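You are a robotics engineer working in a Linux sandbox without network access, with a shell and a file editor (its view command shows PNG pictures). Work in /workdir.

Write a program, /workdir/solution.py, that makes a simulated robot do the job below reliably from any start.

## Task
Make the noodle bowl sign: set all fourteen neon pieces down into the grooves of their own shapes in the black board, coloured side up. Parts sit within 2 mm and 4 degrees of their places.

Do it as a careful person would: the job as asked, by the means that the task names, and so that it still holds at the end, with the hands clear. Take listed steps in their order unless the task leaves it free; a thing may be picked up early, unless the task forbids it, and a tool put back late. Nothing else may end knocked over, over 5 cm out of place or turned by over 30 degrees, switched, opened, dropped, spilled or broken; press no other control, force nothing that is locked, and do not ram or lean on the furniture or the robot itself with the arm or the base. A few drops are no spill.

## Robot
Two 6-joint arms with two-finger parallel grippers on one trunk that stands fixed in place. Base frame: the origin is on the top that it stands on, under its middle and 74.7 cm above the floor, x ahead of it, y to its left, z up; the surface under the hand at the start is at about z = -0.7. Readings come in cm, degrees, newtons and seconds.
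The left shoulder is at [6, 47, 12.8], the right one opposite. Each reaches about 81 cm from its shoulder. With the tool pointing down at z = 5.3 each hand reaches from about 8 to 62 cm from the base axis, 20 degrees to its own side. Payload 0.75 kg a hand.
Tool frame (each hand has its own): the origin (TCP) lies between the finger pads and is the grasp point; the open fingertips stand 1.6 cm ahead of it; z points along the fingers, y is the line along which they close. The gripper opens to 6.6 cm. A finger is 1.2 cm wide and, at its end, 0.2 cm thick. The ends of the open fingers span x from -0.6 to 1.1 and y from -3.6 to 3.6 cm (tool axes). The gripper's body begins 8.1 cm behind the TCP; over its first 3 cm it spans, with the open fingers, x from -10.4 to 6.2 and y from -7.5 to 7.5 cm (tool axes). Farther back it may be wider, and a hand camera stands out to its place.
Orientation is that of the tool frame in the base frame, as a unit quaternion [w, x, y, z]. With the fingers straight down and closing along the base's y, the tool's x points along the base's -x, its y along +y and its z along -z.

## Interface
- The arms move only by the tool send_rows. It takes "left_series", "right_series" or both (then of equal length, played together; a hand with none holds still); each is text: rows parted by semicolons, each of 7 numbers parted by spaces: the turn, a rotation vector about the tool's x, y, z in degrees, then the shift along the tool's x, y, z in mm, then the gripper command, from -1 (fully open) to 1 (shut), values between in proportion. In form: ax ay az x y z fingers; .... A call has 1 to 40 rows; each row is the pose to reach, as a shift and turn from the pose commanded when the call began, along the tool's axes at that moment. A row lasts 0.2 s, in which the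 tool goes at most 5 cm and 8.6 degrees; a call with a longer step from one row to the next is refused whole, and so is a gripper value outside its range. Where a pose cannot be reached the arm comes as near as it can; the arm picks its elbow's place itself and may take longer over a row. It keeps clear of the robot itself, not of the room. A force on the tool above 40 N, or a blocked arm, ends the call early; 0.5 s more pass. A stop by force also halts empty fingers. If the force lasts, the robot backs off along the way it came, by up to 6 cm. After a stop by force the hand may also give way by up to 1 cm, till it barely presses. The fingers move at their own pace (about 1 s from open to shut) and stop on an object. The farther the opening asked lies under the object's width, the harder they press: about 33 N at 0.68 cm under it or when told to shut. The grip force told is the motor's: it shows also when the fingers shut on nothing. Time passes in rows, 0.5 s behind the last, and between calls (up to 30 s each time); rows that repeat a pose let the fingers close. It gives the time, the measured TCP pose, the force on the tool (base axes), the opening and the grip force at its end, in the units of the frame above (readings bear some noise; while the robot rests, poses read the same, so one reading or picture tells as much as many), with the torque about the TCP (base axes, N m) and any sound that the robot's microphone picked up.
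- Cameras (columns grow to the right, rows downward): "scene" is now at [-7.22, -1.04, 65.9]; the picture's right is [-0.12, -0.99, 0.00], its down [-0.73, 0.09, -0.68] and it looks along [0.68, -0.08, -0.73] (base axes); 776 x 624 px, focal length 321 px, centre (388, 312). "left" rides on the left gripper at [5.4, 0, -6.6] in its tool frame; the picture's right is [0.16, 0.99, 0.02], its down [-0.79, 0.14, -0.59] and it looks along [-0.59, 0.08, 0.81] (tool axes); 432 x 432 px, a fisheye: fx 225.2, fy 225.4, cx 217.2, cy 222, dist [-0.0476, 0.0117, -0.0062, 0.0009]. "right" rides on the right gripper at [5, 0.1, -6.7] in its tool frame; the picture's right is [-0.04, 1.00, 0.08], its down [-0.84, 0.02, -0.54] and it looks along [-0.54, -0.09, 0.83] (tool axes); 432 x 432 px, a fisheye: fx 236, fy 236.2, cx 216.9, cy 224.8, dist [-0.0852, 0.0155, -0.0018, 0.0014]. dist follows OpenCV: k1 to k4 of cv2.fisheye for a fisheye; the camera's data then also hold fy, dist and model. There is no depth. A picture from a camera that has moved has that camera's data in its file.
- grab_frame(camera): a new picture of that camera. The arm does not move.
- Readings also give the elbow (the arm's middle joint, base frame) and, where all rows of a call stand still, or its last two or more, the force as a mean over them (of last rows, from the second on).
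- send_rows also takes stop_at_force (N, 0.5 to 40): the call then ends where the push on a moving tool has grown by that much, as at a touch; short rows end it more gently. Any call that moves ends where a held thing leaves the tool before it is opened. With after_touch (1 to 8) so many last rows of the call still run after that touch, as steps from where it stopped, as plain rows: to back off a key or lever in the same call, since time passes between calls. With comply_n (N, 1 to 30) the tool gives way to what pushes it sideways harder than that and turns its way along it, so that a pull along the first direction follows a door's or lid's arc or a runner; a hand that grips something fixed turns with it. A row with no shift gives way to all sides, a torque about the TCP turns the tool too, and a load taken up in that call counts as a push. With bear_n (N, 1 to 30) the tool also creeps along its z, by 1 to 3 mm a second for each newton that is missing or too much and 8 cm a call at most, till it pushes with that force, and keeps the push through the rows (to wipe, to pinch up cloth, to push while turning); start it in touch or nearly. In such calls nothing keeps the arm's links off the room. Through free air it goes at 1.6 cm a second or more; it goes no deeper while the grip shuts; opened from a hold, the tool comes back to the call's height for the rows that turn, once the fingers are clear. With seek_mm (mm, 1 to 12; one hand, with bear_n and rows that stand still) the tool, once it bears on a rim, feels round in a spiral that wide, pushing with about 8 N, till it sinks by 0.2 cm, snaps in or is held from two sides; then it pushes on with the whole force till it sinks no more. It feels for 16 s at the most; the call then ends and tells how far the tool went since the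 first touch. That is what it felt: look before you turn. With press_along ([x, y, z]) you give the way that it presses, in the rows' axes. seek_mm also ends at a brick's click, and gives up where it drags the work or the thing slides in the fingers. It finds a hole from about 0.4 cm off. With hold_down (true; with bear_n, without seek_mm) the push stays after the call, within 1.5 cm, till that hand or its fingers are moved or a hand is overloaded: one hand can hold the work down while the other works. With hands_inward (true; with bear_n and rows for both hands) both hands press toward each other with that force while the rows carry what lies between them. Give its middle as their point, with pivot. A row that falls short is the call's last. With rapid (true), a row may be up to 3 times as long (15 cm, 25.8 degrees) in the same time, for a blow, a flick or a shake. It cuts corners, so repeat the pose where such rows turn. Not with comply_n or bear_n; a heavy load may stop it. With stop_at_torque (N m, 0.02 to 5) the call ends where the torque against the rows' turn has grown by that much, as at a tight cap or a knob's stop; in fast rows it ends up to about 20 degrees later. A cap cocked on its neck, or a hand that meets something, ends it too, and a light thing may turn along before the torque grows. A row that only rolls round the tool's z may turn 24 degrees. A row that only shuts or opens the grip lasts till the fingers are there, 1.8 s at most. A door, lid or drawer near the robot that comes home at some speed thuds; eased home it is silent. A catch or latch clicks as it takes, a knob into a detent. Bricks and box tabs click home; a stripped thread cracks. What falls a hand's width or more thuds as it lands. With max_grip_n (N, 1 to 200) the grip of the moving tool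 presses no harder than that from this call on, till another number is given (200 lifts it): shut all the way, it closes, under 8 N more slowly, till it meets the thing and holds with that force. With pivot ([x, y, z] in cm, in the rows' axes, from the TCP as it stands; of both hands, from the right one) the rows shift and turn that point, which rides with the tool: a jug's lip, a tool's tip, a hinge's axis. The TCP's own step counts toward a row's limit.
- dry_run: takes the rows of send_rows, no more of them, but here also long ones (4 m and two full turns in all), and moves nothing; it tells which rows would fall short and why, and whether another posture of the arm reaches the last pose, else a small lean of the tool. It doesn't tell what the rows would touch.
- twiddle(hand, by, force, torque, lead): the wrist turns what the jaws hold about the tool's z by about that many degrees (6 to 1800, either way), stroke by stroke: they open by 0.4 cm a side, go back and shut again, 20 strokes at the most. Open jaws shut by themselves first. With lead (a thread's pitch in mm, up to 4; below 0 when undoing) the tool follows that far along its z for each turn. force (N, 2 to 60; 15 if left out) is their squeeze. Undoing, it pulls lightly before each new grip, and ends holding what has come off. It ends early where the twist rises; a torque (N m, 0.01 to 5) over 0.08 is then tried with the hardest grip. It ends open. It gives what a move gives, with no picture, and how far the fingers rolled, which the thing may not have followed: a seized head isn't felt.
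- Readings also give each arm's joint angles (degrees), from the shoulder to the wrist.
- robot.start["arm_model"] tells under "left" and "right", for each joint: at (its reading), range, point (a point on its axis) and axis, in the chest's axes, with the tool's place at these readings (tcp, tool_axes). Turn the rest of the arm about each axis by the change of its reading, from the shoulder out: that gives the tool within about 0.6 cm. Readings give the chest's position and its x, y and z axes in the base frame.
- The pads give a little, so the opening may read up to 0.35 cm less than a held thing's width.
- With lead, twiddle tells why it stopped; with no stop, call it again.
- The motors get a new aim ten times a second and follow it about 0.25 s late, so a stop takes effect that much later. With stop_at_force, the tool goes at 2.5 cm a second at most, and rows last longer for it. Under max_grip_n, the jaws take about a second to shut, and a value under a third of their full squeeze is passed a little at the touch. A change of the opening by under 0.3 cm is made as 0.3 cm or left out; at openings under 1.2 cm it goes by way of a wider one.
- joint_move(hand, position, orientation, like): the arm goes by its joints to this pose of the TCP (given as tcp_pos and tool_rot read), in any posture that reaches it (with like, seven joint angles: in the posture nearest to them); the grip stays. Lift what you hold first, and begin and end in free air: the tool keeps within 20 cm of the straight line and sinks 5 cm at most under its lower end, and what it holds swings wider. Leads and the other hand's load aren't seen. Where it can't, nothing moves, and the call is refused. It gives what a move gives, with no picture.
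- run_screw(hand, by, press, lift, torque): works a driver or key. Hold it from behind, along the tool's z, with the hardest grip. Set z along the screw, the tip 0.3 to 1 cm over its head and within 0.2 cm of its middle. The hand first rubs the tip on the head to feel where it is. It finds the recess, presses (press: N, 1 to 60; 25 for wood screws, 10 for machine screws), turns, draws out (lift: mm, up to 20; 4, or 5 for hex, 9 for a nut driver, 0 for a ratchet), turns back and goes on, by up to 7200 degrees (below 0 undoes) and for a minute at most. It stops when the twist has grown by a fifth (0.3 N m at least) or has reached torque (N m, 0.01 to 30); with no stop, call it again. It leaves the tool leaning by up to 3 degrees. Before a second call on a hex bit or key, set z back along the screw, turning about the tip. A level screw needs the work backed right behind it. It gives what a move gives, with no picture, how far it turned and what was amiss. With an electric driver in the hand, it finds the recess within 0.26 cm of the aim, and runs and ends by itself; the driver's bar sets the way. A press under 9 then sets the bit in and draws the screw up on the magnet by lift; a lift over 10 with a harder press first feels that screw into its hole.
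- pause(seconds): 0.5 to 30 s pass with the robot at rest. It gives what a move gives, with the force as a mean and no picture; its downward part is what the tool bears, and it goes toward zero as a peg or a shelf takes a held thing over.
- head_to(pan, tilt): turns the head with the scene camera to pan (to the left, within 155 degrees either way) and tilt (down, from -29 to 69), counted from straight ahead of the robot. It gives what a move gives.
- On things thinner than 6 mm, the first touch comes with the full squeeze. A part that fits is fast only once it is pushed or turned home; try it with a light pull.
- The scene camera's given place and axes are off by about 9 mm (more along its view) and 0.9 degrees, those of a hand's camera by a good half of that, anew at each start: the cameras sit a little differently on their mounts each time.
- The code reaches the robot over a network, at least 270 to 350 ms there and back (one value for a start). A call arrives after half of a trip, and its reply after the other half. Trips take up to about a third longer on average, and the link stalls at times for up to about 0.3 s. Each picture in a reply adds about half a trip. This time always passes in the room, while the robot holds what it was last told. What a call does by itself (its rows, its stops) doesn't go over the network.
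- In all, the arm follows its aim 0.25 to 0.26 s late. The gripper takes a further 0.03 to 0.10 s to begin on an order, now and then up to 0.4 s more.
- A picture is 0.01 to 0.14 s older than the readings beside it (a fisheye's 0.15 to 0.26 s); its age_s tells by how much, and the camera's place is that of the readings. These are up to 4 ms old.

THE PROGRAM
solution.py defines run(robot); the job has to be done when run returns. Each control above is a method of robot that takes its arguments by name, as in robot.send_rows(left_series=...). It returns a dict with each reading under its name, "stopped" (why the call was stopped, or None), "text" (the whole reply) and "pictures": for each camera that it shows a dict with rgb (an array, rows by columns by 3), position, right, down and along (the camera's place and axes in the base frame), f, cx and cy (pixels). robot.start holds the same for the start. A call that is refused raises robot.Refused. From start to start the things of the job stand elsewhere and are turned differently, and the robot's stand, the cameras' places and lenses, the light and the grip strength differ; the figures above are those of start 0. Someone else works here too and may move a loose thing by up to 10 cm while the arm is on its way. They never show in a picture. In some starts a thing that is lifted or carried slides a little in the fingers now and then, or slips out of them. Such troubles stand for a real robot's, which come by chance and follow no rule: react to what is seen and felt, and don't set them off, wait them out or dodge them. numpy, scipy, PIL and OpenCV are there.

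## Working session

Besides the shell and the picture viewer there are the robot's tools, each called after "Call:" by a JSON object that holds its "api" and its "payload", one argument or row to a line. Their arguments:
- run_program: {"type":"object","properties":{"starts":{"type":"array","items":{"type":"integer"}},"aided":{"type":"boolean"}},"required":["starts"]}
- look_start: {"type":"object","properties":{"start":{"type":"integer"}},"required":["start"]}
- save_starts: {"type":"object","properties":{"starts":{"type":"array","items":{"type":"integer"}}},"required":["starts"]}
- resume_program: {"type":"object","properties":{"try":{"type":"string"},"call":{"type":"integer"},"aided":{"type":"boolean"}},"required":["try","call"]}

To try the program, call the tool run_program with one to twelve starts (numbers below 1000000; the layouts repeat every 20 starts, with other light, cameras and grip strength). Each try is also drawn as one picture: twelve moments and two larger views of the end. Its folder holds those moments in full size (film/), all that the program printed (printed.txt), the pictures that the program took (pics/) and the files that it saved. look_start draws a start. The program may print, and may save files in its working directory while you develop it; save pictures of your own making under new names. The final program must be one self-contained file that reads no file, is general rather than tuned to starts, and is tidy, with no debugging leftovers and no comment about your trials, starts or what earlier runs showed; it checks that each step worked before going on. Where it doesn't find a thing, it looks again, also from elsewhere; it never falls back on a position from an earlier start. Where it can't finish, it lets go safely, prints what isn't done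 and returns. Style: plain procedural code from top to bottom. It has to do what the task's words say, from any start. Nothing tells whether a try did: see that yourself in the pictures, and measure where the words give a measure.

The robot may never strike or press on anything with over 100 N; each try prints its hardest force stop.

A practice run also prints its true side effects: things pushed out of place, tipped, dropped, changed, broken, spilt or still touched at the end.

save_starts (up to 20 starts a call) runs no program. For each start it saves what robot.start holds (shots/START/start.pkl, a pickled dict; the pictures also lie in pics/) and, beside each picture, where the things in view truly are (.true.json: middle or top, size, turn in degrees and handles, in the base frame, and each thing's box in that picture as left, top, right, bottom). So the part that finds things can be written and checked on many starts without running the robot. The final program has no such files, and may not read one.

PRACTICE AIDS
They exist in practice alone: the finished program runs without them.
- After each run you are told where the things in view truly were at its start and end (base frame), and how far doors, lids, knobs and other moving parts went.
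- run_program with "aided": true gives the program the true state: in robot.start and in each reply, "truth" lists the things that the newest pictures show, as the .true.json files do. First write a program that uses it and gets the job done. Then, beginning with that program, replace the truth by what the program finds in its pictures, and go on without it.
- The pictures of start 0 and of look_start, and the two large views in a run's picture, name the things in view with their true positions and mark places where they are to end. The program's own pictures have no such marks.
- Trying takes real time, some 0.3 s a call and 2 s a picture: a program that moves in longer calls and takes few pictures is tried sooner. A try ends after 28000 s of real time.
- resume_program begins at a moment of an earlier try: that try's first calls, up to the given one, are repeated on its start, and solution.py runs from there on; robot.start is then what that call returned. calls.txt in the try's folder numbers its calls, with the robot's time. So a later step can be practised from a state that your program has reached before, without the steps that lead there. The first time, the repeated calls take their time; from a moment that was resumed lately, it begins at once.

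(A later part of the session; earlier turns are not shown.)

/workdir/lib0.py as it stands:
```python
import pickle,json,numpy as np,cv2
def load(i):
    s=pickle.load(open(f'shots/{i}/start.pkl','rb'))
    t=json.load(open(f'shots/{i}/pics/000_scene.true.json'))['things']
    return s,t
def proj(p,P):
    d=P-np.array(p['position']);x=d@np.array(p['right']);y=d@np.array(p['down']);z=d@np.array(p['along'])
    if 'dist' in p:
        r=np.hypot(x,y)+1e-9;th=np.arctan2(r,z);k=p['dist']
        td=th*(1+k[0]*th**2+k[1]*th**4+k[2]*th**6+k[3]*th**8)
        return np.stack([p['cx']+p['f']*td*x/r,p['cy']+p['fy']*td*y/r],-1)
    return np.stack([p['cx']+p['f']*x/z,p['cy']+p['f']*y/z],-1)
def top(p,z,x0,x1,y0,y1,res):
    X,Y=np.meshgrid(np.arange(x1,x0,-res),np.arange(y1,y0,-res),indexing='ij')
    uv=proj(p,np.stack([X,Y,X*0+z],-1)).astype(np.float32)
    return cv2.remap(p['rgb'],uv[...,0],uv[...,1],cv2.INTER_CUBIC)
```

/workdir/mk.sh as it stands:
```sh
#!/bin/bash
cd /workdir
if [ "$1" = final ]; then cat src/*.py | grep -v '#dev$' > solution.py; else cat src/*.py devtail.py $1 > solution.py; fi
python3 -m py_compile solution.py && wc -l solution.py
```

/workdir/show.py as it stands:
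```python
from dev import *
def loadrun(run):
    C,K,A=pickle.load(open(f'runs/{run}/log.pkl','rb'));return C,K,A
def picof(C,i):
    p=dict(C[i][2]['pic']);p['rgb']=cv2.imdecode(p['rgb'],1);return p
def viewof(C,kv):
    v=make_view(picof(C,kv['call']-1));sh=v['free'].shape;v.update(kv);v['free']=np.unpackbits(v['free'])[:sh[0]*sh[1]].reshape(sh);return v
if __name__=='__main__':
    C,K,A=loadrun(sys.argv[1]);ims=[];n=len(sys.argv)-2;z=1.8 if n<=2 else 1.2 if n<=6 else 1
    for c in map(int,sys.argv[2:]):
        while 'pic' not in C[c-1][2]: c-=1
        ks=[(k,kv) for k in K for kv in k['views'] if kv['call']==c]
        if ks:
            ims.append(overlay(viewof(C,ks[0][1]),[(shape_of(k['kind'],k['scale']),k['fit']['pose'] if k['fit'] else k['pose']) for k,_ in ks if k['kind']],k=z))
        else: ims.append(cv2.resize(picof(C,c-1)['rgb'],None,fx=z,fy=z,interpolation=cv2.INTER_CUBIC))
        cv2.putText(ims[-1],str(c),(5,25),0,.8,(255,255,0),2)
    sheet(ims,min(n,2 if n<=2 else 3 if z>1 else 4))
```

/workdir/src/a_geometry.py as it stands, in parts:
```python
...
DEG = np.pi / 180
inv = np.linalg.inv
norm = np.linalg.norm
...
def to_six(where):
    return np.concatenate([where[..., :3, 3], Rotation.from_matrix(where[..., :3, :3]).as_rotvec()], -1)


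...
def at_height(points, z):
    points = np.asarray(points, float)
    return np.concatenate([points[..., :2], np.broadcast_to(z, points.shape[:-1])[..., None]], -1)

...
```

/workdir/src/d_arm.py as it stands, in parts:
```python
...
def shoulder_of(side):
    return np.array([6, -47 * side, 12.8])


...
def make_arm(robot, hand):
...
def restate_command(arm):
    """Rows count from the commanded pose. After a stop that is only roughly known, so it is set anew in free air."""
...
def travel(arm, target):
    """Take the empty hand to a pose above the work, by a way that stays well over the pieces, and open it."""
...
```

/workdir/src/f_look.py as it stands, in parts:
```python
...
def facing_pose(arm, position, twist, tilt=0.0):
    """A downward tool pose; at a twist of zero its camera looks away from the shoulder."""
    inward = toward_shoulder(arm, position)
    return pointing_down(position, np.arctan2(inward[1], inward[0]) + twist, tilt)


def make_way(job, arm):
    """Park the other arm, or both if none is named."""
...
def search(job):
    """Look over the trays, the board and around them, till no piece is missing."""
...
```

View /workdir/v/m.png

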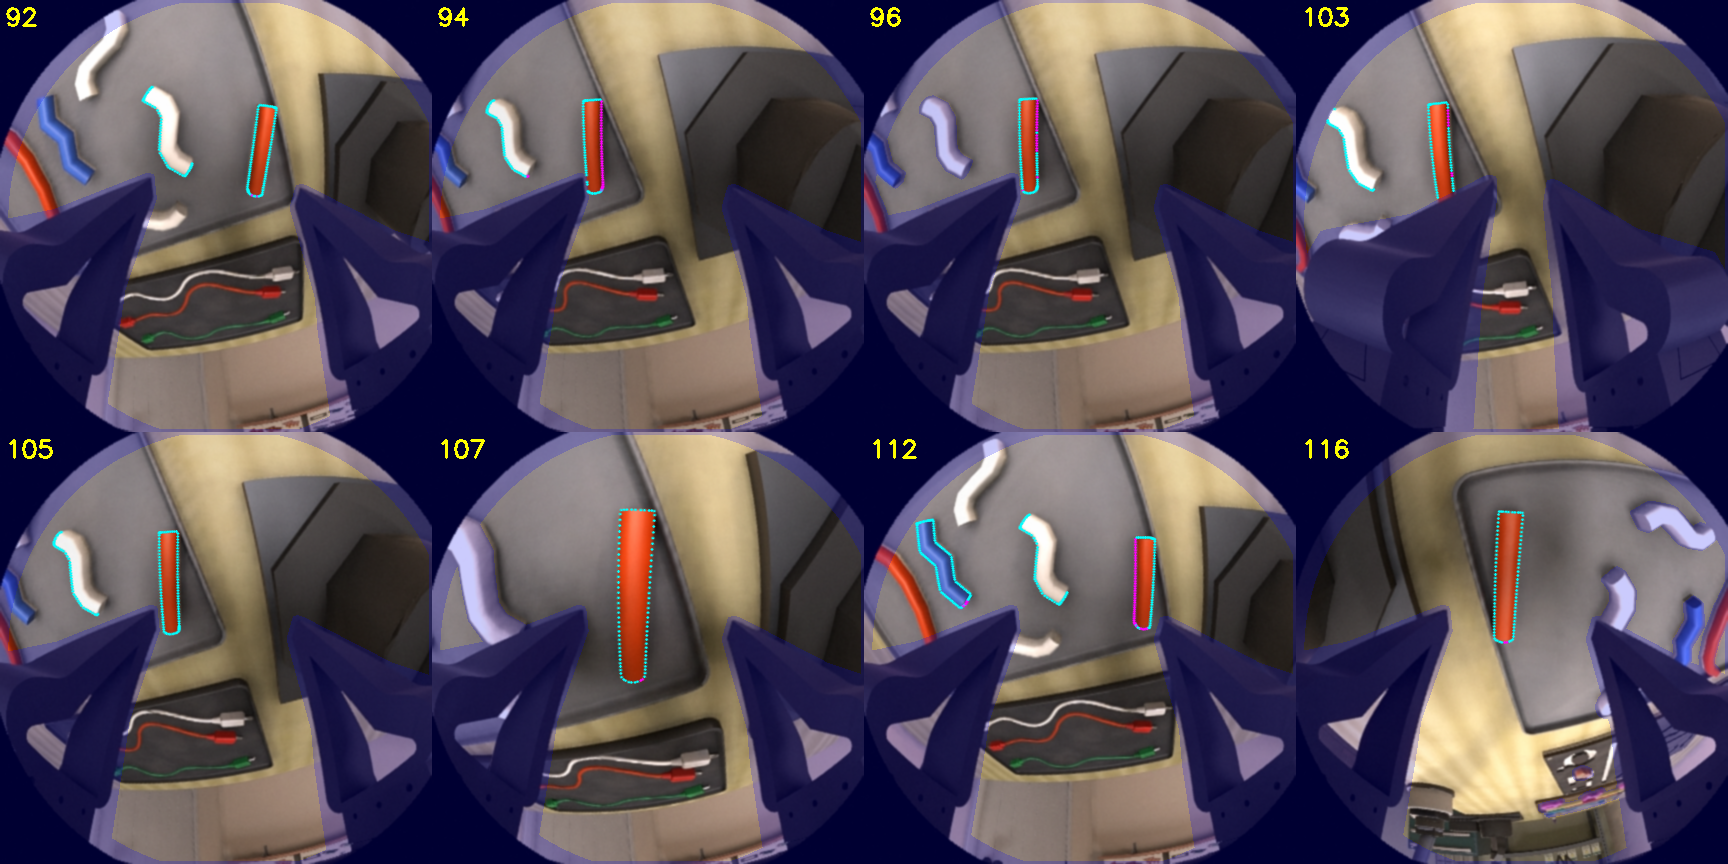

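```bash
cd /workdir && cat > calls.py <<'EOF'
from show import *
C,K,A=loadrun(sys.argv[1])
for i in range(int(sys.argv[2])-1,int(sys.argv[3])):
    n,kw,r=C[i]
    if n=='grab_frame': continue
    h='left' if 'left_series' in kw or kw.get('hand')=='left' else 'right'
    extra=[l for l in r['text'].splitlines() if not l.startswith(('left_','right_','time','chest','head','truth'))]
    print(i+1,n[:4],len(kw.get(h+'_series','').split(';')),'t',r['time'],r[h+'_tcp_pos'],'F',r[h+'_contact_force'],'w',r[h+'_gripper_width'],np.round(r[h+'_joint angles']).astype(int).tolist(),' | '.join(extra)[:330])
EOF
python3 calls.py 009_start19 91 136; python3 calls.py 009_start19 278 286
```

```text
91 send 17 t 195.0 [26.8, 40.42, 9.74] F [3.6, -2.5, -0.1] w 6.58 [15, -17, 0, 134, 3, 68, 90] left joints allow a turn about the tool's z of: [260.0, -80.0]
93 send 6 t 197.5 [19.33, 42.74, 9.92] F [5.4, -1.5, 0.6] w 6.58 [14, -35, 0, 146, 2, 73, 89] left joints allow a turn about the tool's z of: [260.0, -80.0]
95 send 6 t 199.4 [19.6, 42.73, 9.78] F [-2.6, 1.7, -0.1] w 6.58 [14, -35, 0, 146, 2, 72, 89] left hand out of reach, approached as far as the arm can: row 2 (row 2: the arm would meet the robot's body; short by 2.4 cm and 2.0 degrees) | left joints allow a turn about the tool's z of: [260.0, -80.0]
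97 send 3 t 201.7 [19.61, 42.73, 9.75] F [-1.5, 2.7, 1.3] w 2.47 [14, -34, 0, 146, 2, 72, 89] left joints allow a turn about the tool's z of: [260.0, -80.0]
98 send 21 t 206.7 [19.35, 42.66, 8.43] F [1.0, -2.0, 4.0] w 2.47 [14, -34, 0, 149, 3, 69, 88] left joints allow a turn about the tool's z of: [260.0, -80.0]
99 send 2 t 208.0 [19.02, 43.02, 7.99] F [0.4, -2.2, 4.8] w 2.47 [13, -34, 0, 150, 3, 69, 87] left joints allow a turn about the tool's z of: [0.0, -20.0]
100 send 2 t 209.2 [19.01, 43.16, 7.81] F [4.1, -2.8, 1.9] w 2.47 [13, -33, 0, 150, 2, 69, 87] left joints allow a turn about the tool's z of: [0.0, -10.0]
101 send 2 t 210.4 [19.02, 43.16, 7.81] F [4.7, 1.6, 1.6] w 2.47 [13, -33, 0, 150, 2, 68, 87] left joints allow a turn about the tool's z of: [0.0, -10.0]
102 send 7 t 211.6 [18.83, 43.09, 7.88] F [1.8, -2.3, -0.2] w 2.47 [13, -33, 0, 150, 3, 69, 87] left hand out of reach, approached as far as the arm can: row 1 (row 1: the arm would meet the robot's body; short by 3.3 cm and 3.0 degrees) | left joints allow a turn about the tool's z of: [0.0, -10.0]
104 send 5 t 213.6 [20.04, 42.77, 8.19] F [18.1, -5.7, -7.5] w 6.29 [13, -33, 0, 149, 3, 67, 87] left hand out of reach, approached as far as the arm can: row 1 (row 1: the arm would meet the robot's body; short by 4.6 cm and 4.0 degrees) | left joints allow a turn about the tool's z of: [100.0, -80.0]
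106 send 5 t 216.0 [22.77, 43.27, 1.97] F [1.7, 0.0, 3.1] w 6.6 [11, -15, 0, 151, 2, 49, 85] left joints allow a turn about the tool's z of: [0.0, -20.0]
108 send 3 t 218.4 [22.7, 43.27, 1.95] F [-1.1, -0.3, 1.8] w 2.47 [11, -15, 0, 151, 2, 50, 85] left joints allow a turn about the tool's z of: [260.0, -90.0]
109 send 4 t 219.7 [22.75, 43.28, 1.84] F [1.9, 1.6, 4.1] w 2.55 [11, -14, 0, 150, 2, 50, 85] left hand out of reach, approached as far as the arm can: row 1 (row 1: the arm would meet the robot's body; short by 0.6 cm and 1.0 degrees) | left joints allow a turn about the tool's z of: [260.0, -90.0] | stops so far: 1, the hardest at 59 N | stopped in row 2 (left hand): the force on the tool passed its limit at 59 N (the 
110 send 8 t 222.2 [26.97, 40.59, 9.74] F [1.7, 1.4, -0.7] w 6.6 [15, -22, 0, 138, 2, 62, 90] left joints allow a turn about the tool's z of: [260.0, -80.0] | stops so far: 1, the hardest at 59 N
111 join 1 t 223.2 [26.84, 40.53, 9.73] F [-1.7, 1.5, -2.8] w 6.6 [16, -22, 0, 138, 2, 63, 90] stops so far: 1, the hardest at 59 N
113 send 6 t 225.5 [20.14, 42.5, 10.02] F [5.8, -3.0, 1.1] w 6.6 [15, -38, 0, 148, 2, 69, 90] left hand out of reach, approached as far as the arm can: row 4 (row 4: the arm would meet the robot's body; short by 0.7 cm and 0.0 degrees) | left joints allow a turn about the tool's z of: [0.0, -80.0] | stops so far: 1, the hardest at 59 N
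115 send 30 t 232.8 [22.78, 40.46, 5.45] F [0.6, -0.3, 4.0] w 6.6 [20, -30, 0, 153, 1, 49, -76] left hand out of reach, approached as far as the arm can: row 29 (row 29: the arm would meet the robot's body; short by 0.8 cm and 0.0 degrees) | left joints allow a turn about the tool's z of: [20.0, 0.0] | stops so far: 1, the hardest at 59 N
117 send 3 t 235.4 [22.73, 40.47, 5.36] F [3.2, 1.5, 2.7] w 2.42 [20, -30, 0, 154, 1, 48, -76] left joints allow a turn about the tool's z of: [100.0, -250.0] | stops so far: 1, the hardest at 59 N
118 send 6 t 237.4 [22.56, 40.48, 3.93] F [0.5, -0.3, 4.1] w 2.42 [21, -27, 0, 155, 1, 45, -75] left joints allow a turn about the tool's z of: [100.0, -250.0] | stops so far: 1, the hardest at 59 N
119 send 2 t 238.6 [22.29, 40.57, 3.62] F [0.5, -2.1, 4.5] w 2.42 [21, -27, 0, 156, 1, 44, -75] left joints allow a turn about the tool's z of: [100.0, -250.0] | stops so far: 1, the hardest at 59 N
120 send 2 t 239.8 [22.28, 40.64, 3.57] F [-0.7, -2.2, 3.3] w 2.42 [21, -27, 0, 156, 1, 44, -75] left joints allow a turn about the tool's z of: [100.0, -250.0] | stops so far: 1, the hardest at 59 N
121 send 2 t 241.1 [22.25, 40.57, 3.57] F [2.6, -4.2, -0.5] w 2.42 [21, -27, 0, 156, 1, 44, -75] left joints allow a turn about the tool's z of: [100.0, -250.0] | stops so far: 1, the hardest at 59 N
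122 send 5 t 242.9 [22.48, 40.5, 2.59] F [1.6, 0.9, 3.6] w 2.42 [21, -24, 0, 157, 0, 41, -74] left joints allow a turn about the tool's z of: [80.0, -240.0] | stops so far: 1, the hardest at 59 N
123 send 2 t 244.1 [22.3, 40.58, 2.28] F [2.1, 0.7, 8.5] w 2.44 [21, -24, 0, 157, 0, 40, -74] left joints allow a turn about the tool's z of: [0.0, -120.0] | stops so far: 1, the hardest at 59 N
124 send 2 t 245.3 [22.3, 40.59, 2.28] F [2.6, -3.2, 9.9] w 2.44 [21, -24, 0, 157, 1, 40, -75] left joints allow a turn about the tool's z of: [0.0, -120.0] | stops so far: 1, the hardest at 59 N
125 send 2 t 246.5 [22.29, 40.6, 2.28] F [-2.9, -1.5, 9.7] w 2.42 [21, -24, 0, 157, 1, 40, -75] left joints allow a turn about the tool's z of: [0.0, -120.0] | stops so far: 1, the hardest at 59 N
126 send 7 t 248.9 [26.92, 41.17, 10.24] F [-4.9, 2.9, -3.1] w 6.58 [14, -27, 0, 141, 2, 59, -82] left joints allow a turn about the tool's z of: [90.0, -250.0] | stops so far: 1, the hardest at 59 N
128 send 6 t 251.4 [19.41, 42.1, 10.73] F [5.1, -0.8, 2.4] w 6.58 [19, -46, 0, 150, 1, 68, -78] left joints allow a turn about the tool's z of: [90.0, -250.0] | stops so far: 1, the hardest at 59 N
130 send 6 t 254.2 [22.83, 40.24, 5.47] F [-0.3, -2.0, 2.6] w 6.58 [20, -24, 0, 149, 2, 54, -77] left joints allow a turn about the tool's z of: [90.0, -250.0] | stops so far: 1, the hardest at 59 N
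132 send 3 t 256.7 [22.85, 40.27, 5.45] F [3.9, 0.7, 1.5] w 2.47 [20, -24, 0, 149, 2, 54, -77] left joints allow a turn about the tool's z of: [90.0, -250.0] | stops so far: 1, the hardest at 59 N
133 send 6 t 258.7 [22.65, 40.4, 3.94] F [2.1, 1.0, 4.1] w 2.47 [20, -22, 0, 151, 2, 50, -77] left joints allow a turn about the tool's z of: [90.0, -250.0] | stops so far: 1, the hardest at 59 N
134 send 2 t 260.0 [22.4, 40.52, 3.55] F [0.6, -2.4, 4.7] w 2.47 [20, -22, 0, 152, 2, 49, -77] left joints allow a turn about the tool's z of: [90.0, -250.0] | stops so far: 1, the hardest at 59 N
135 send 2 t 261.2 [22.4, 40.56, 3.55] F [5.7, -1.4, -0.3] w 2.47 [20, -22, 0, 152, 2, 49, -77] left joints allow a turn about the tool's z of: [90.0, -250.0] | stops so far: 1, the hardest at 59 N
136 send 2 t 262.4 [22.46, 40.52, 3.67] F [6.1, -1.9, -1.1] w 2.47 [20, -22, 0, 152, 2, 49, -77] left joints allow a turn about the tool's z of: [90.0, -250.0] | stops so far: 1, the hardest at 59 N
278 send 24 t 522.5 [33.52, -2.14, 16.14] F [-1.6, 2.9, 0.7] w 6.6 [60, 55, 0, 14, 1, 110, 37] left hand out of reach, approached as far as the arm can: row 5 (row 5: the arm is stretched; short by 2.1 cm and 3.0 degrees) | left joints allow a turn about the tool's z of: [210.0, -130.0] | stops so far: 1, the hardest at 59 N
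280 send 31 t 526.9 [0.96, 12.79, 7.54] F [1.2, 7.3, 0.0] w 6.6 [103, 4, 0, 116, -8, 59, -2] left hand out of reach, approached as far as the arm can: row 14 (row 14: the arm would meet the robot's body; short by 1.2 cm and 2.0 degrees) | left joints allow a turn about the tool's z of: [170.0, -170.0] | stops so far: 1, the hardest at 59 N
282 send 40 t 531.3 [22.81, 25.29, 1.24] F [-0.7, 0.6, 0.9] w 6.55 [50, -4, 0, 142, 7, 31, -163] left hand out of reach, approached as far as the arm can: row 14 (row 14: joint 6 at its end (1 is at the shoulder); short by 1.3 cm and 4.0 degrees) | left joints allow a turn about the tool's z of: [10.0, -340.0] | stops so far: 2, the hardest at 59 N | stopped in row 15 (left hand): the force on the tool passed its limit at 4
283 send 31 t 538.3 [32.44, 11.04, 20.29] F [-7.6, 10.1, -5.3] w 6.6 [53, 22, 0, 64, 2, 100, 6] left joints allow a turn about the tool's z of: [180.0, -160.0] | stops so far: 2, the hardest at 59 N
284 join 1 t 539.3 [32.48, 11.02, 20.58] F [-6.5, 11.3, -4.8] w 6.6 [53, 22, 0, 63, 2, 101, 6] stops so far: 2, the hardest at 59 N
286 send 6 t 541.8 [38.34, 16.03, 20.49] F [-3.1, 2.3, -2.0] w 6.6 [43, 23, 0, 63, 1, 100, -3] left joints allow a turn about the tool's z of: [170.0, -170.0] | stops so far: 2, the hardest at 59 N
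```

```bash
cd /workdir && cat > x_map.py <<'EOF'

def _run(robot):
    arms = [make_arm(robot, h) for h in ("left", "right")]
    for a in arms: restate_command(a)
    for a in arms: a["base"] = np.eye(4)
    job = {"arms": arms}; make_way(job, None)
    out = []
    def dry(arm, poses, tag):
        six_ = to_six(inv(arm["command"]) @ np.array(poses))
        s = ";".join(" ".join(f"{v:.3f}" for v in (*x[3:] / DEG, *x[:3] * 10, -1)) for x in six_)
        try: r = robot._r.dry_run(**{arm["hand"] + "_series": s})["text"]
        except robot.Refused as e: r = "REFUSED " + str(e)
        out.append((tag, arm["side"], np.array(poses), r))
    arm = arms[0]; sh = shoulder_of(arm["side"])
    for twist in (0, 45, 90, 135, 160, -45, -90, -135):
        for waist in (10, 45, 80):
            d = np.array([np.cos(waist * DEG), -np.sin(waist * DEG), 0])
            travel(arm, facing_pose(arm, at_height(sh + 32 * d, 18), twist * DEG))
            for z in (0.8, 5, 10, 16, 22):
                for tilt in ((-30, 0, 35) if waist < 80 else (0,)):
                    dry(arm, [facing_pose(arm, at_height(sh + r * d, z), twist * DEG, tilt * DEG) for r in np.arange(34, 6, -1.0)], ("base", twist, waist, z, tilt))
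        for ang in (0, 45, 90):
            d = np.array([np.cos(ang * DEG), np.sin(ang * DEG), 0])
            for z in (0.8, 10, 22):
                dry(arm, [facing_pose(arm, at_height(r * d, z), twist * DEG) for r in np.arange(24, -2, -1.0)], ("mast", twist, ang, z, 0))
    _pk.dump(out, open("map.pkl", "wb"))
    print(out[0][3][:900]); print(out[90][3][:900])
EOF
./mk.sh x_map.py
```

```text
1448 solution.py
```

Call:
{"api": "run_program", "payload": {
  "starts": [0],
  "aided": true
}}

```text
start 0: the program ran to its end; ended at 246 s after 381 calls; force stops 0; side effects: none; picture: runs/010_start0/film.png
truly, at the start (base frame, cm): grooved sign board middle [35.8, -7.4, -0.1], turned -91.0 degrees; neon bowl arc middle [45.9, 28.2, 0.7], turned 107.0 degrees; neon rim bar middle [38.1, -45.7, 0.7], turned -3.0 degrees; neon foot bar middle [22.7, 32.4, 0.7], turned 72.0 degrees; neon zigzag middle [38.9, 23.4, 0.7], turned -82.0 degrees; neon steam wave middle [30.7, 32.9, 0.7], turned -75.0 degrees; neon steam wave middle [31.7, 28.2, 0.7], turned -111.0 degrees; neon steam wave middle [30.4, 21.4, 0.7], turned 59.0 degrees; neon chopstick bar middle [44.2, -42.0, 0.7], turned 176.0 degrees; neon chopstick bar middle [27.0, -40.2, 0.7], turned 161.0 degrees; neon long bar middle [34.2, -50.8, 0.7], turned 173.0 degrees; neon letter p middle [36.4, -34.6, 0.7], turned 109.0 degrees; neon letter h middle [49.4, -35.4, 0.7], turned -29.0 degrees; neon letter o middle [26.2, -33.4, 0.7], turned -11.0 degrees; neon accent hook middle [26.0, 20.3, 0.7], turned -141.0 degrees; grey parts tray middle [37.0, 26.5, 0.0], turned -88.0 degrees
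truly, at the end (base frame, cm): grooved sign board middle [35.8, -7.4, -0.1], turned -91.0 degrees; neon bowl arc middle [45.9, 28.2, 0.7], turned 107.0 degrees; neon rim bar middle [38.1, -45.7, 0.7], turned -3.0 degrees; neon foot bar middle [22.7, 32.4, 0.7], turned 72.0 degrees; neon zigzag middle [38.9, 23.4, 0.7], turned -82.0 degrees; neon steam wave middle [30.7, 32.9, 0.7], turned -75.0 degrees; neon steam wave middle [31.7, 28.2, 0.7], turned -111.0 degrees; neon steam wave middle [30.4, 21.4, 0.7], turned 59.0 degrees; neon chopstick bar middle [44.2, -42.0, 0.7], turned 176.0 degrees; neon chopstick bar middle [27.0, -40.2, 0.7], turned 161.0 degrees; neon long bar middle [34.2, -50.8, 0.7], turned 173.0 degrees; neon letter p middle [36.4, -34.6, 0.7], turned 109.0 degrees; neon letter h middle [49.4, -35.4, 0.7], turned -29.0 degrees; neon letter o middle [26.2, -33.4, 0.7], turned -11.0 degrees; neon accent hook middle [26.0, 20.3, 0.7], turned -141.0 degrees; blue jumper plug middle [23.9, -59.8, 0.4], turned -119.0 degrees
left hand would fall short: row 15, 16, 17, 18, 19, 20, 21, 22, 23, 24, 25, 26, 27, 28 (row 15: the arm would meet the robot's body; short by 1.0 cm and 0.0 degrees; no clear posture reaches the last pose from here)
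left hand would fall short: row 18, 19, 20, 21, 22, 23, 24, 25, 26, 27, 28 (row 18: the arm would meet the robot's body; short by 1.1 cm and 0.0 degrees; no clear posture reaches the last pose from here)
calls 29 real 159
```

```bash
cd /workdir && cat > an_map.py <<'EOF'
from dev import *
import re
M=pickle.load(open('runs/010_start0/map.pkl','rb'));T={};ROWS=[]
for tag,side,P,txt in M:
    m=re.search(r'fall short: row ([\d, ]+) \(row \d+: ([^;]*);',txt);bad=np.zeros(len(P),bool);why=''
    if m: bad[[int(x)-1 for x in m[1].split(',')]]=True;why=m[2]
    k=bad.argmax() if bad.any() else len(P)
    T[tag]='%2d%s'%((34 if tag[0]=='base' else 24)-k+1,' ' if 'body' in why else 'j' if 'joint' in why else '?');ROWS.append((tag,P,k,why))
if __name__=='__main__':
  for waist in (10,45,80):
    for tilt in (-30,0,35) if waist<80 else (0,):
        print('waist',waist,'tilt',tilt,' | '.join('%d: '%tw+''.join(T[('base',tw,waist,z,tilt)] for z in (.8,5,10,16,22)) for tw in (0,45,90,135,160,-45,-90,-135)))
  for ang in (0,45,90): print('mast',ang,' | '.join('%d: '%tw+''.join(T[('mast',tw,ang,z,0)] for z in (.8,10,22)) for tw in (0,45,90,135,160,-45,-90,-135)))
  print({r[3] for r in ROWS})
EOF
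python3 an_map.py
```

```text
waist 10 tilt -30 0: 21 19 12  7? 7? | 45: 21 19 14 10  7? | 90: 19 17 15  9  7? | 135: 15 15 14  7? 7? | 160: 13 14 13  7? 7? | -45: 21 19 14 10  7? | -90: 18 17 15  8  7? | -135: 15 15 14  7? 7?
waist 10 tilt 0 0: 17 13 12  7? 7? | 45: 17 16 14  7? 7? | 90: 19 17 15  7? 7? | 135: 18 17 14  7? 7? | 160: 17 15 13  7? 7? | -45: 18 17 14  7? 7? | -90: 19 17 15  7? 7? | -135: 17 16 14  7? 7?
waist 10 tilt 35 0: 12 13 12  7? 7? | 45: 15 15 14  7? 7? | 90: 18 17 13  9  7? | 135: 22 20 14 11  7? | 160: 27 27 18 11  9j | -45: 15 15 12  7? 7? | -90: 19 17 14  9  7? | -135: 22 20 15 11  7?
waist 45 tilt -30 0: 22 17 12  7? 7? | 45: 22 20 14 10  7? | 90: 19 17 15  9  7? | 135: 14 15 14  7? 7? | 160: 12 13 12  7? 7? | -45: 21 19 14 10  7? | -90: 19 17 15  8  7? | -135: 15 15 14  7? 7?
waist 45 tilt 0 0: 17 13 12  7? 7? | 45: 18 17 15  7? 7? | 90: 19 18 15  7? 7? | 135: 17 16 14  7? 7? | 160: 17 14 12  7? 7? | -45: 17 16 14  7? 7? | -90: 19 17 15  7? 7? | -135: 18 17 14  7? 7?
waist 45 tilt 35 0: 11 13 10  7? 7? | 45: 15 16 11  7? 7? | 90: 19 17 12  9  7? | 135: 22 20 14 11  7? | 160: 27 27 18 11  9j | -45: 14 15 12  7? 7? | -90: 18 17 12  9  7? | -135: 22 20 15 11  7?
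waist 80 tilt 0 0: 17 13 12  7? 7? | 45: 17 16 14  7? 7? | 90: 18 17 14  7? 7? | 135: 17 17 14  7? 7? | 160: 17 15 12  7? 7? | -45: 17 16 14  7? 7? | -90: 18 17 14  7? 7? | -135: 17 16 13  7? 7?
mast 0 0: 12  7  3  | 45: 10  6  2  | 90: 10  6  1  | 135: 11  6  0  | 160: 12  7  3  | -45: 11  6  0  | -90: 13 10  6  | -135: 10  6  2 
mast 45 0: 11  6  4  | 45: 11  8  4  | 90: 10  6  2  | 135: 10  6  0  | 160:  8  4  3  | -45: 13 10  0  | -90: 10  6  5  | -135: 11  8  4 
mast 90 0: 14 13  4  | 45: 10  8  7  | 90: 11  9  2  | 135: 11  7  5  | 160:  9  8  2  | -45: 11  9 10  | -90: 11  9  4  | -135: 10  8  7 
{'', 'joint 5 at its end (1 is at the shoulder)', "the arm would meet the robot's body"}
```

View /workdir/runs/009_start19/film.png

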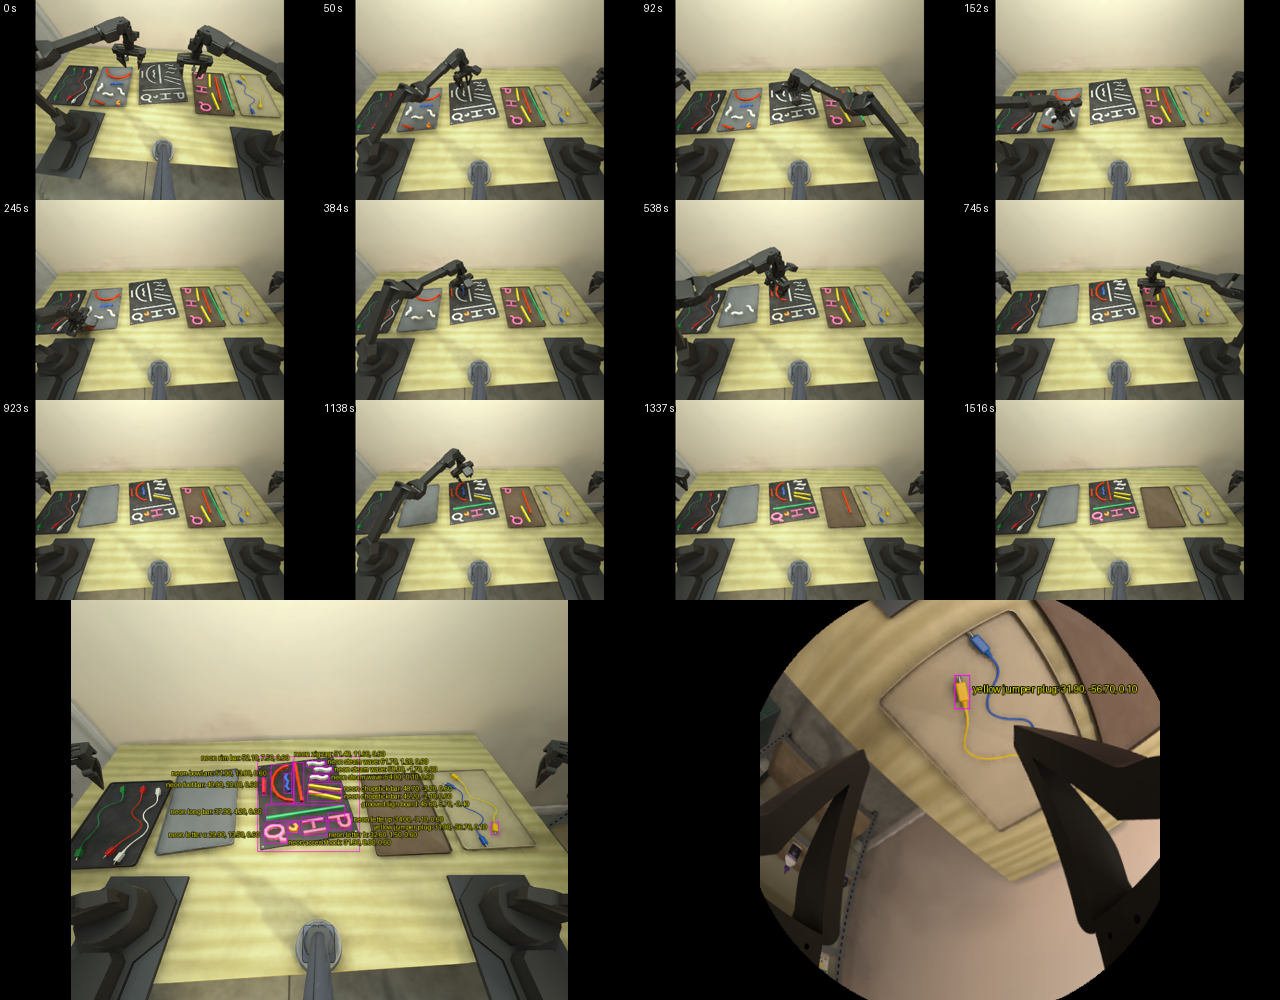

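```bash
cd /workdir && python3 - <<'EOF'
from show import *
import re,collections
kinds=collections.Counter()
for d in sorted(glob.glob('runs/00[789]*')):
    C,K,A=loadrun(d[5:]);last=-99
    for i,(n,kw,r) in enumerate(C):
        for l in r['text'].splitlines():
            if not l.startswith(('left_','right_','time','chest','head','truth')): kinds[re.sub(r'[-\d.]+|left|right','#',l)[:60]]+=1
        m=re.search(r'(left|right) hand out of reach.*',r['text'])
        if m:
            if i-last>25: print(d[5:],i+1,m[0][58:170],r[m[1]+'_tcp_pos'],np.round(r[m[1]+'_joint angles']))
            last=i
print(kinds)
EOF
cat > an_keep.py <<'EOF'
from an_map import *
from scipy.optimize import minimize
def gap(P,p):
    pts=np.array([(-10.4,0,-8.1),(0,-p[0],-p[1]),(0,p[0],-p[1]),(p[2],0,-p[3]),(0,0,1.5)])
    w=P[:,None,:3,3]+np.einsum('nij,kj->nki',P[:,:3,:3],pts)
    return (norm(w[...,:2]-shoulder_of(-1)[:2],axis=-1)-np.interp(w[...,2],(p[4],p[5],p[6],p[7]),(p[8],p[9],p[10],0))).min(1)
R=[r for r in ROWS if r[0][0]=='base' and 'body' in r[3] and r[2]>0]
ok=np.array([r[1][r[2]-1] for r in R]);bad=np.array([r[1][r[2]] for r in R])
def cost(p):
    g=(gap(ok,p)+gap(bad,p))/2;return (np.where(g>0,3,1)*g*g).sum()
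p=minimize(cost,[10,9,8,7,4,7,14,24,13.5,9,7],method='Powell').x;print(p)
for p in (p,[10,9,8,7,4,7,16,30,14,9,7.5]):
    g=(gap(ok,p)+gap(bad,p))/2;print(np.percentile(g,[0,5,50,95,100]))
    print([(R[i][0][1:],round(g[i],1)) for i in np.argsort(-g)[:8]])
EOF
python3 an_keep.py
```

```text
009_start19 95 row 2 (row 2: the arm would meet the robot's body; short by 2.4 cm and 2.0 degrees) [19.6, 42.73, 9.78] [ 14. -35.   0. 146.   2.  72.  89.]
009_start19 238 row 1 (row 1: the arm is stretched; short by 0.6 cm and 0.0 degrees) [48.96, 12.28, 17.57] [ 38.  54.   0.  12.   3. 114.  42.]
Counter({"# joints allow a turn about the tool's z of: [#, #]": 6401, 'taken': 2837, 'stops so far: #, the hardest at # N': 462, '# hand out of reach, approached as far as the arm can: row #': 19, 'stopped in row # (# hand): the held thing # the tool; the co': 8, 'stopped in row # (# hand): the force on the tool passed its ': 2})
[ 5.39  4.08  3.25  7.66  7.72 13.54 13.4  25.66 14.04  5.86  9.11]
[-4.77 -3.06 -0.44  1.26  2.38]
[((45, 45, 0.8, -30), np.float64(2.4)), ((45, 45, 10, 0), np.float64(1.6)), ((45, 45, 5, -30), np.float64(1.5)), ((45, 10, 0.8, -30), np.float64(1.4)), ((-45, 45, 0.8, -30), np.float64(1.4)), ((-45, 10, 0.8, -30), np.float64(1.4)), ((135, 45, 0.8, 35), np.float64(1.3)), ((-135, 10, 0.8, 35), np.float64(1.3))]
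[-7.08 -3.44 -0.02  3.5   4.26]
[((135, 45, 10, -30), np.float64(4.3)), ((135, 10, 10, -30), np.float64(4.3)), ((-135, 10, 10, -30), np.float64(4.3)), ((-135, 45, 10, -30), np.float64(4.3)), ((45, 10, 10, 35), np.float64(4.2)), ((160, 45, 5, 35), np.float64(3.6)), ((160, 10, 5, 35), np.float64(3.6)), ((45, 45, 10, 0), np.float64(3.5))]
```

```bash
cd /workdir && cat > an_keep.py <<'EOF'
from an_map import *
from scipy.optimize import differential_evolution
def gap(P,p):
    pts=np.array([(-p[0],s*p[1],-p[2]) for s in (1,-1)]+[(p[3],s*p[1],-p[2]) for s in (1,-1)]+[(p[4],0,-p[5]),(-p[6],0,-p[2])])
    w=P[:,None,:3,3]+np.einsum('nij,kj->nki',P[:,:3,:3],pts)
    return (norm(w[...,:2]-shoulder_of(-1)[:2],axis=-1)-np.interp(w[...,2],(2,6,p[7],p[8]),(p[9],p[10],p[11],0))).min(1)
R=[r for r in ROWS if r[0][0]=='base' and 'body' in r[3] and r[2]>0 and 35-r[2]>=14]
ok=np.array([r[1][r[2]-1] for r in R]);bad=np.array([r[1][r[2]] for r in R]);mid=(ok+bad)/2
W=np.array([3 if r[0][3]<6 else 1 for r in R])
def cost(p):
    g=gap(mid,p);return (W*np.where(g>0,3,1)*g*g).sum()
p=differential_evolution(cost,[(0,9),(4,11),(5,14),(0,8),(3,12),(4,14),(0,13),(10,20),(21,50),(9,18),(7,14),(5,11)],seed=0,maxiter=400,popsize=12).x;print(p)
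g=gap(mid,p);print(np.percentile(g,[0,5,50,95,100]))
print([(R[i][0][1:],float(round(g[i],1))) for i in np.argsort(-g)[[0,1,2,3,-4,-3,-2,-1]]])
EOF
python3 an_keep.py
```

```text
[ 0.    5.41  5.    2.15  4.23  5.41  9.34 19.49 39.5  16.81 12.07  9.34]
[-5.56 -3.95 -0.41  1.01  2.25]
[((160, 45, 5, 35), 2.3), ((160, 10, 5, 35), 2.3), ((45, 45, 5, 35), 2.1), ((45, 10, 10, 35), 1.2), ((-45, 45, 10, -30), -4.0), ((160, 80, 5, 0), -4.7), ((160, 10, 5, 0), -4.7), ((160, 45, 5, 0), -5.6)]
```

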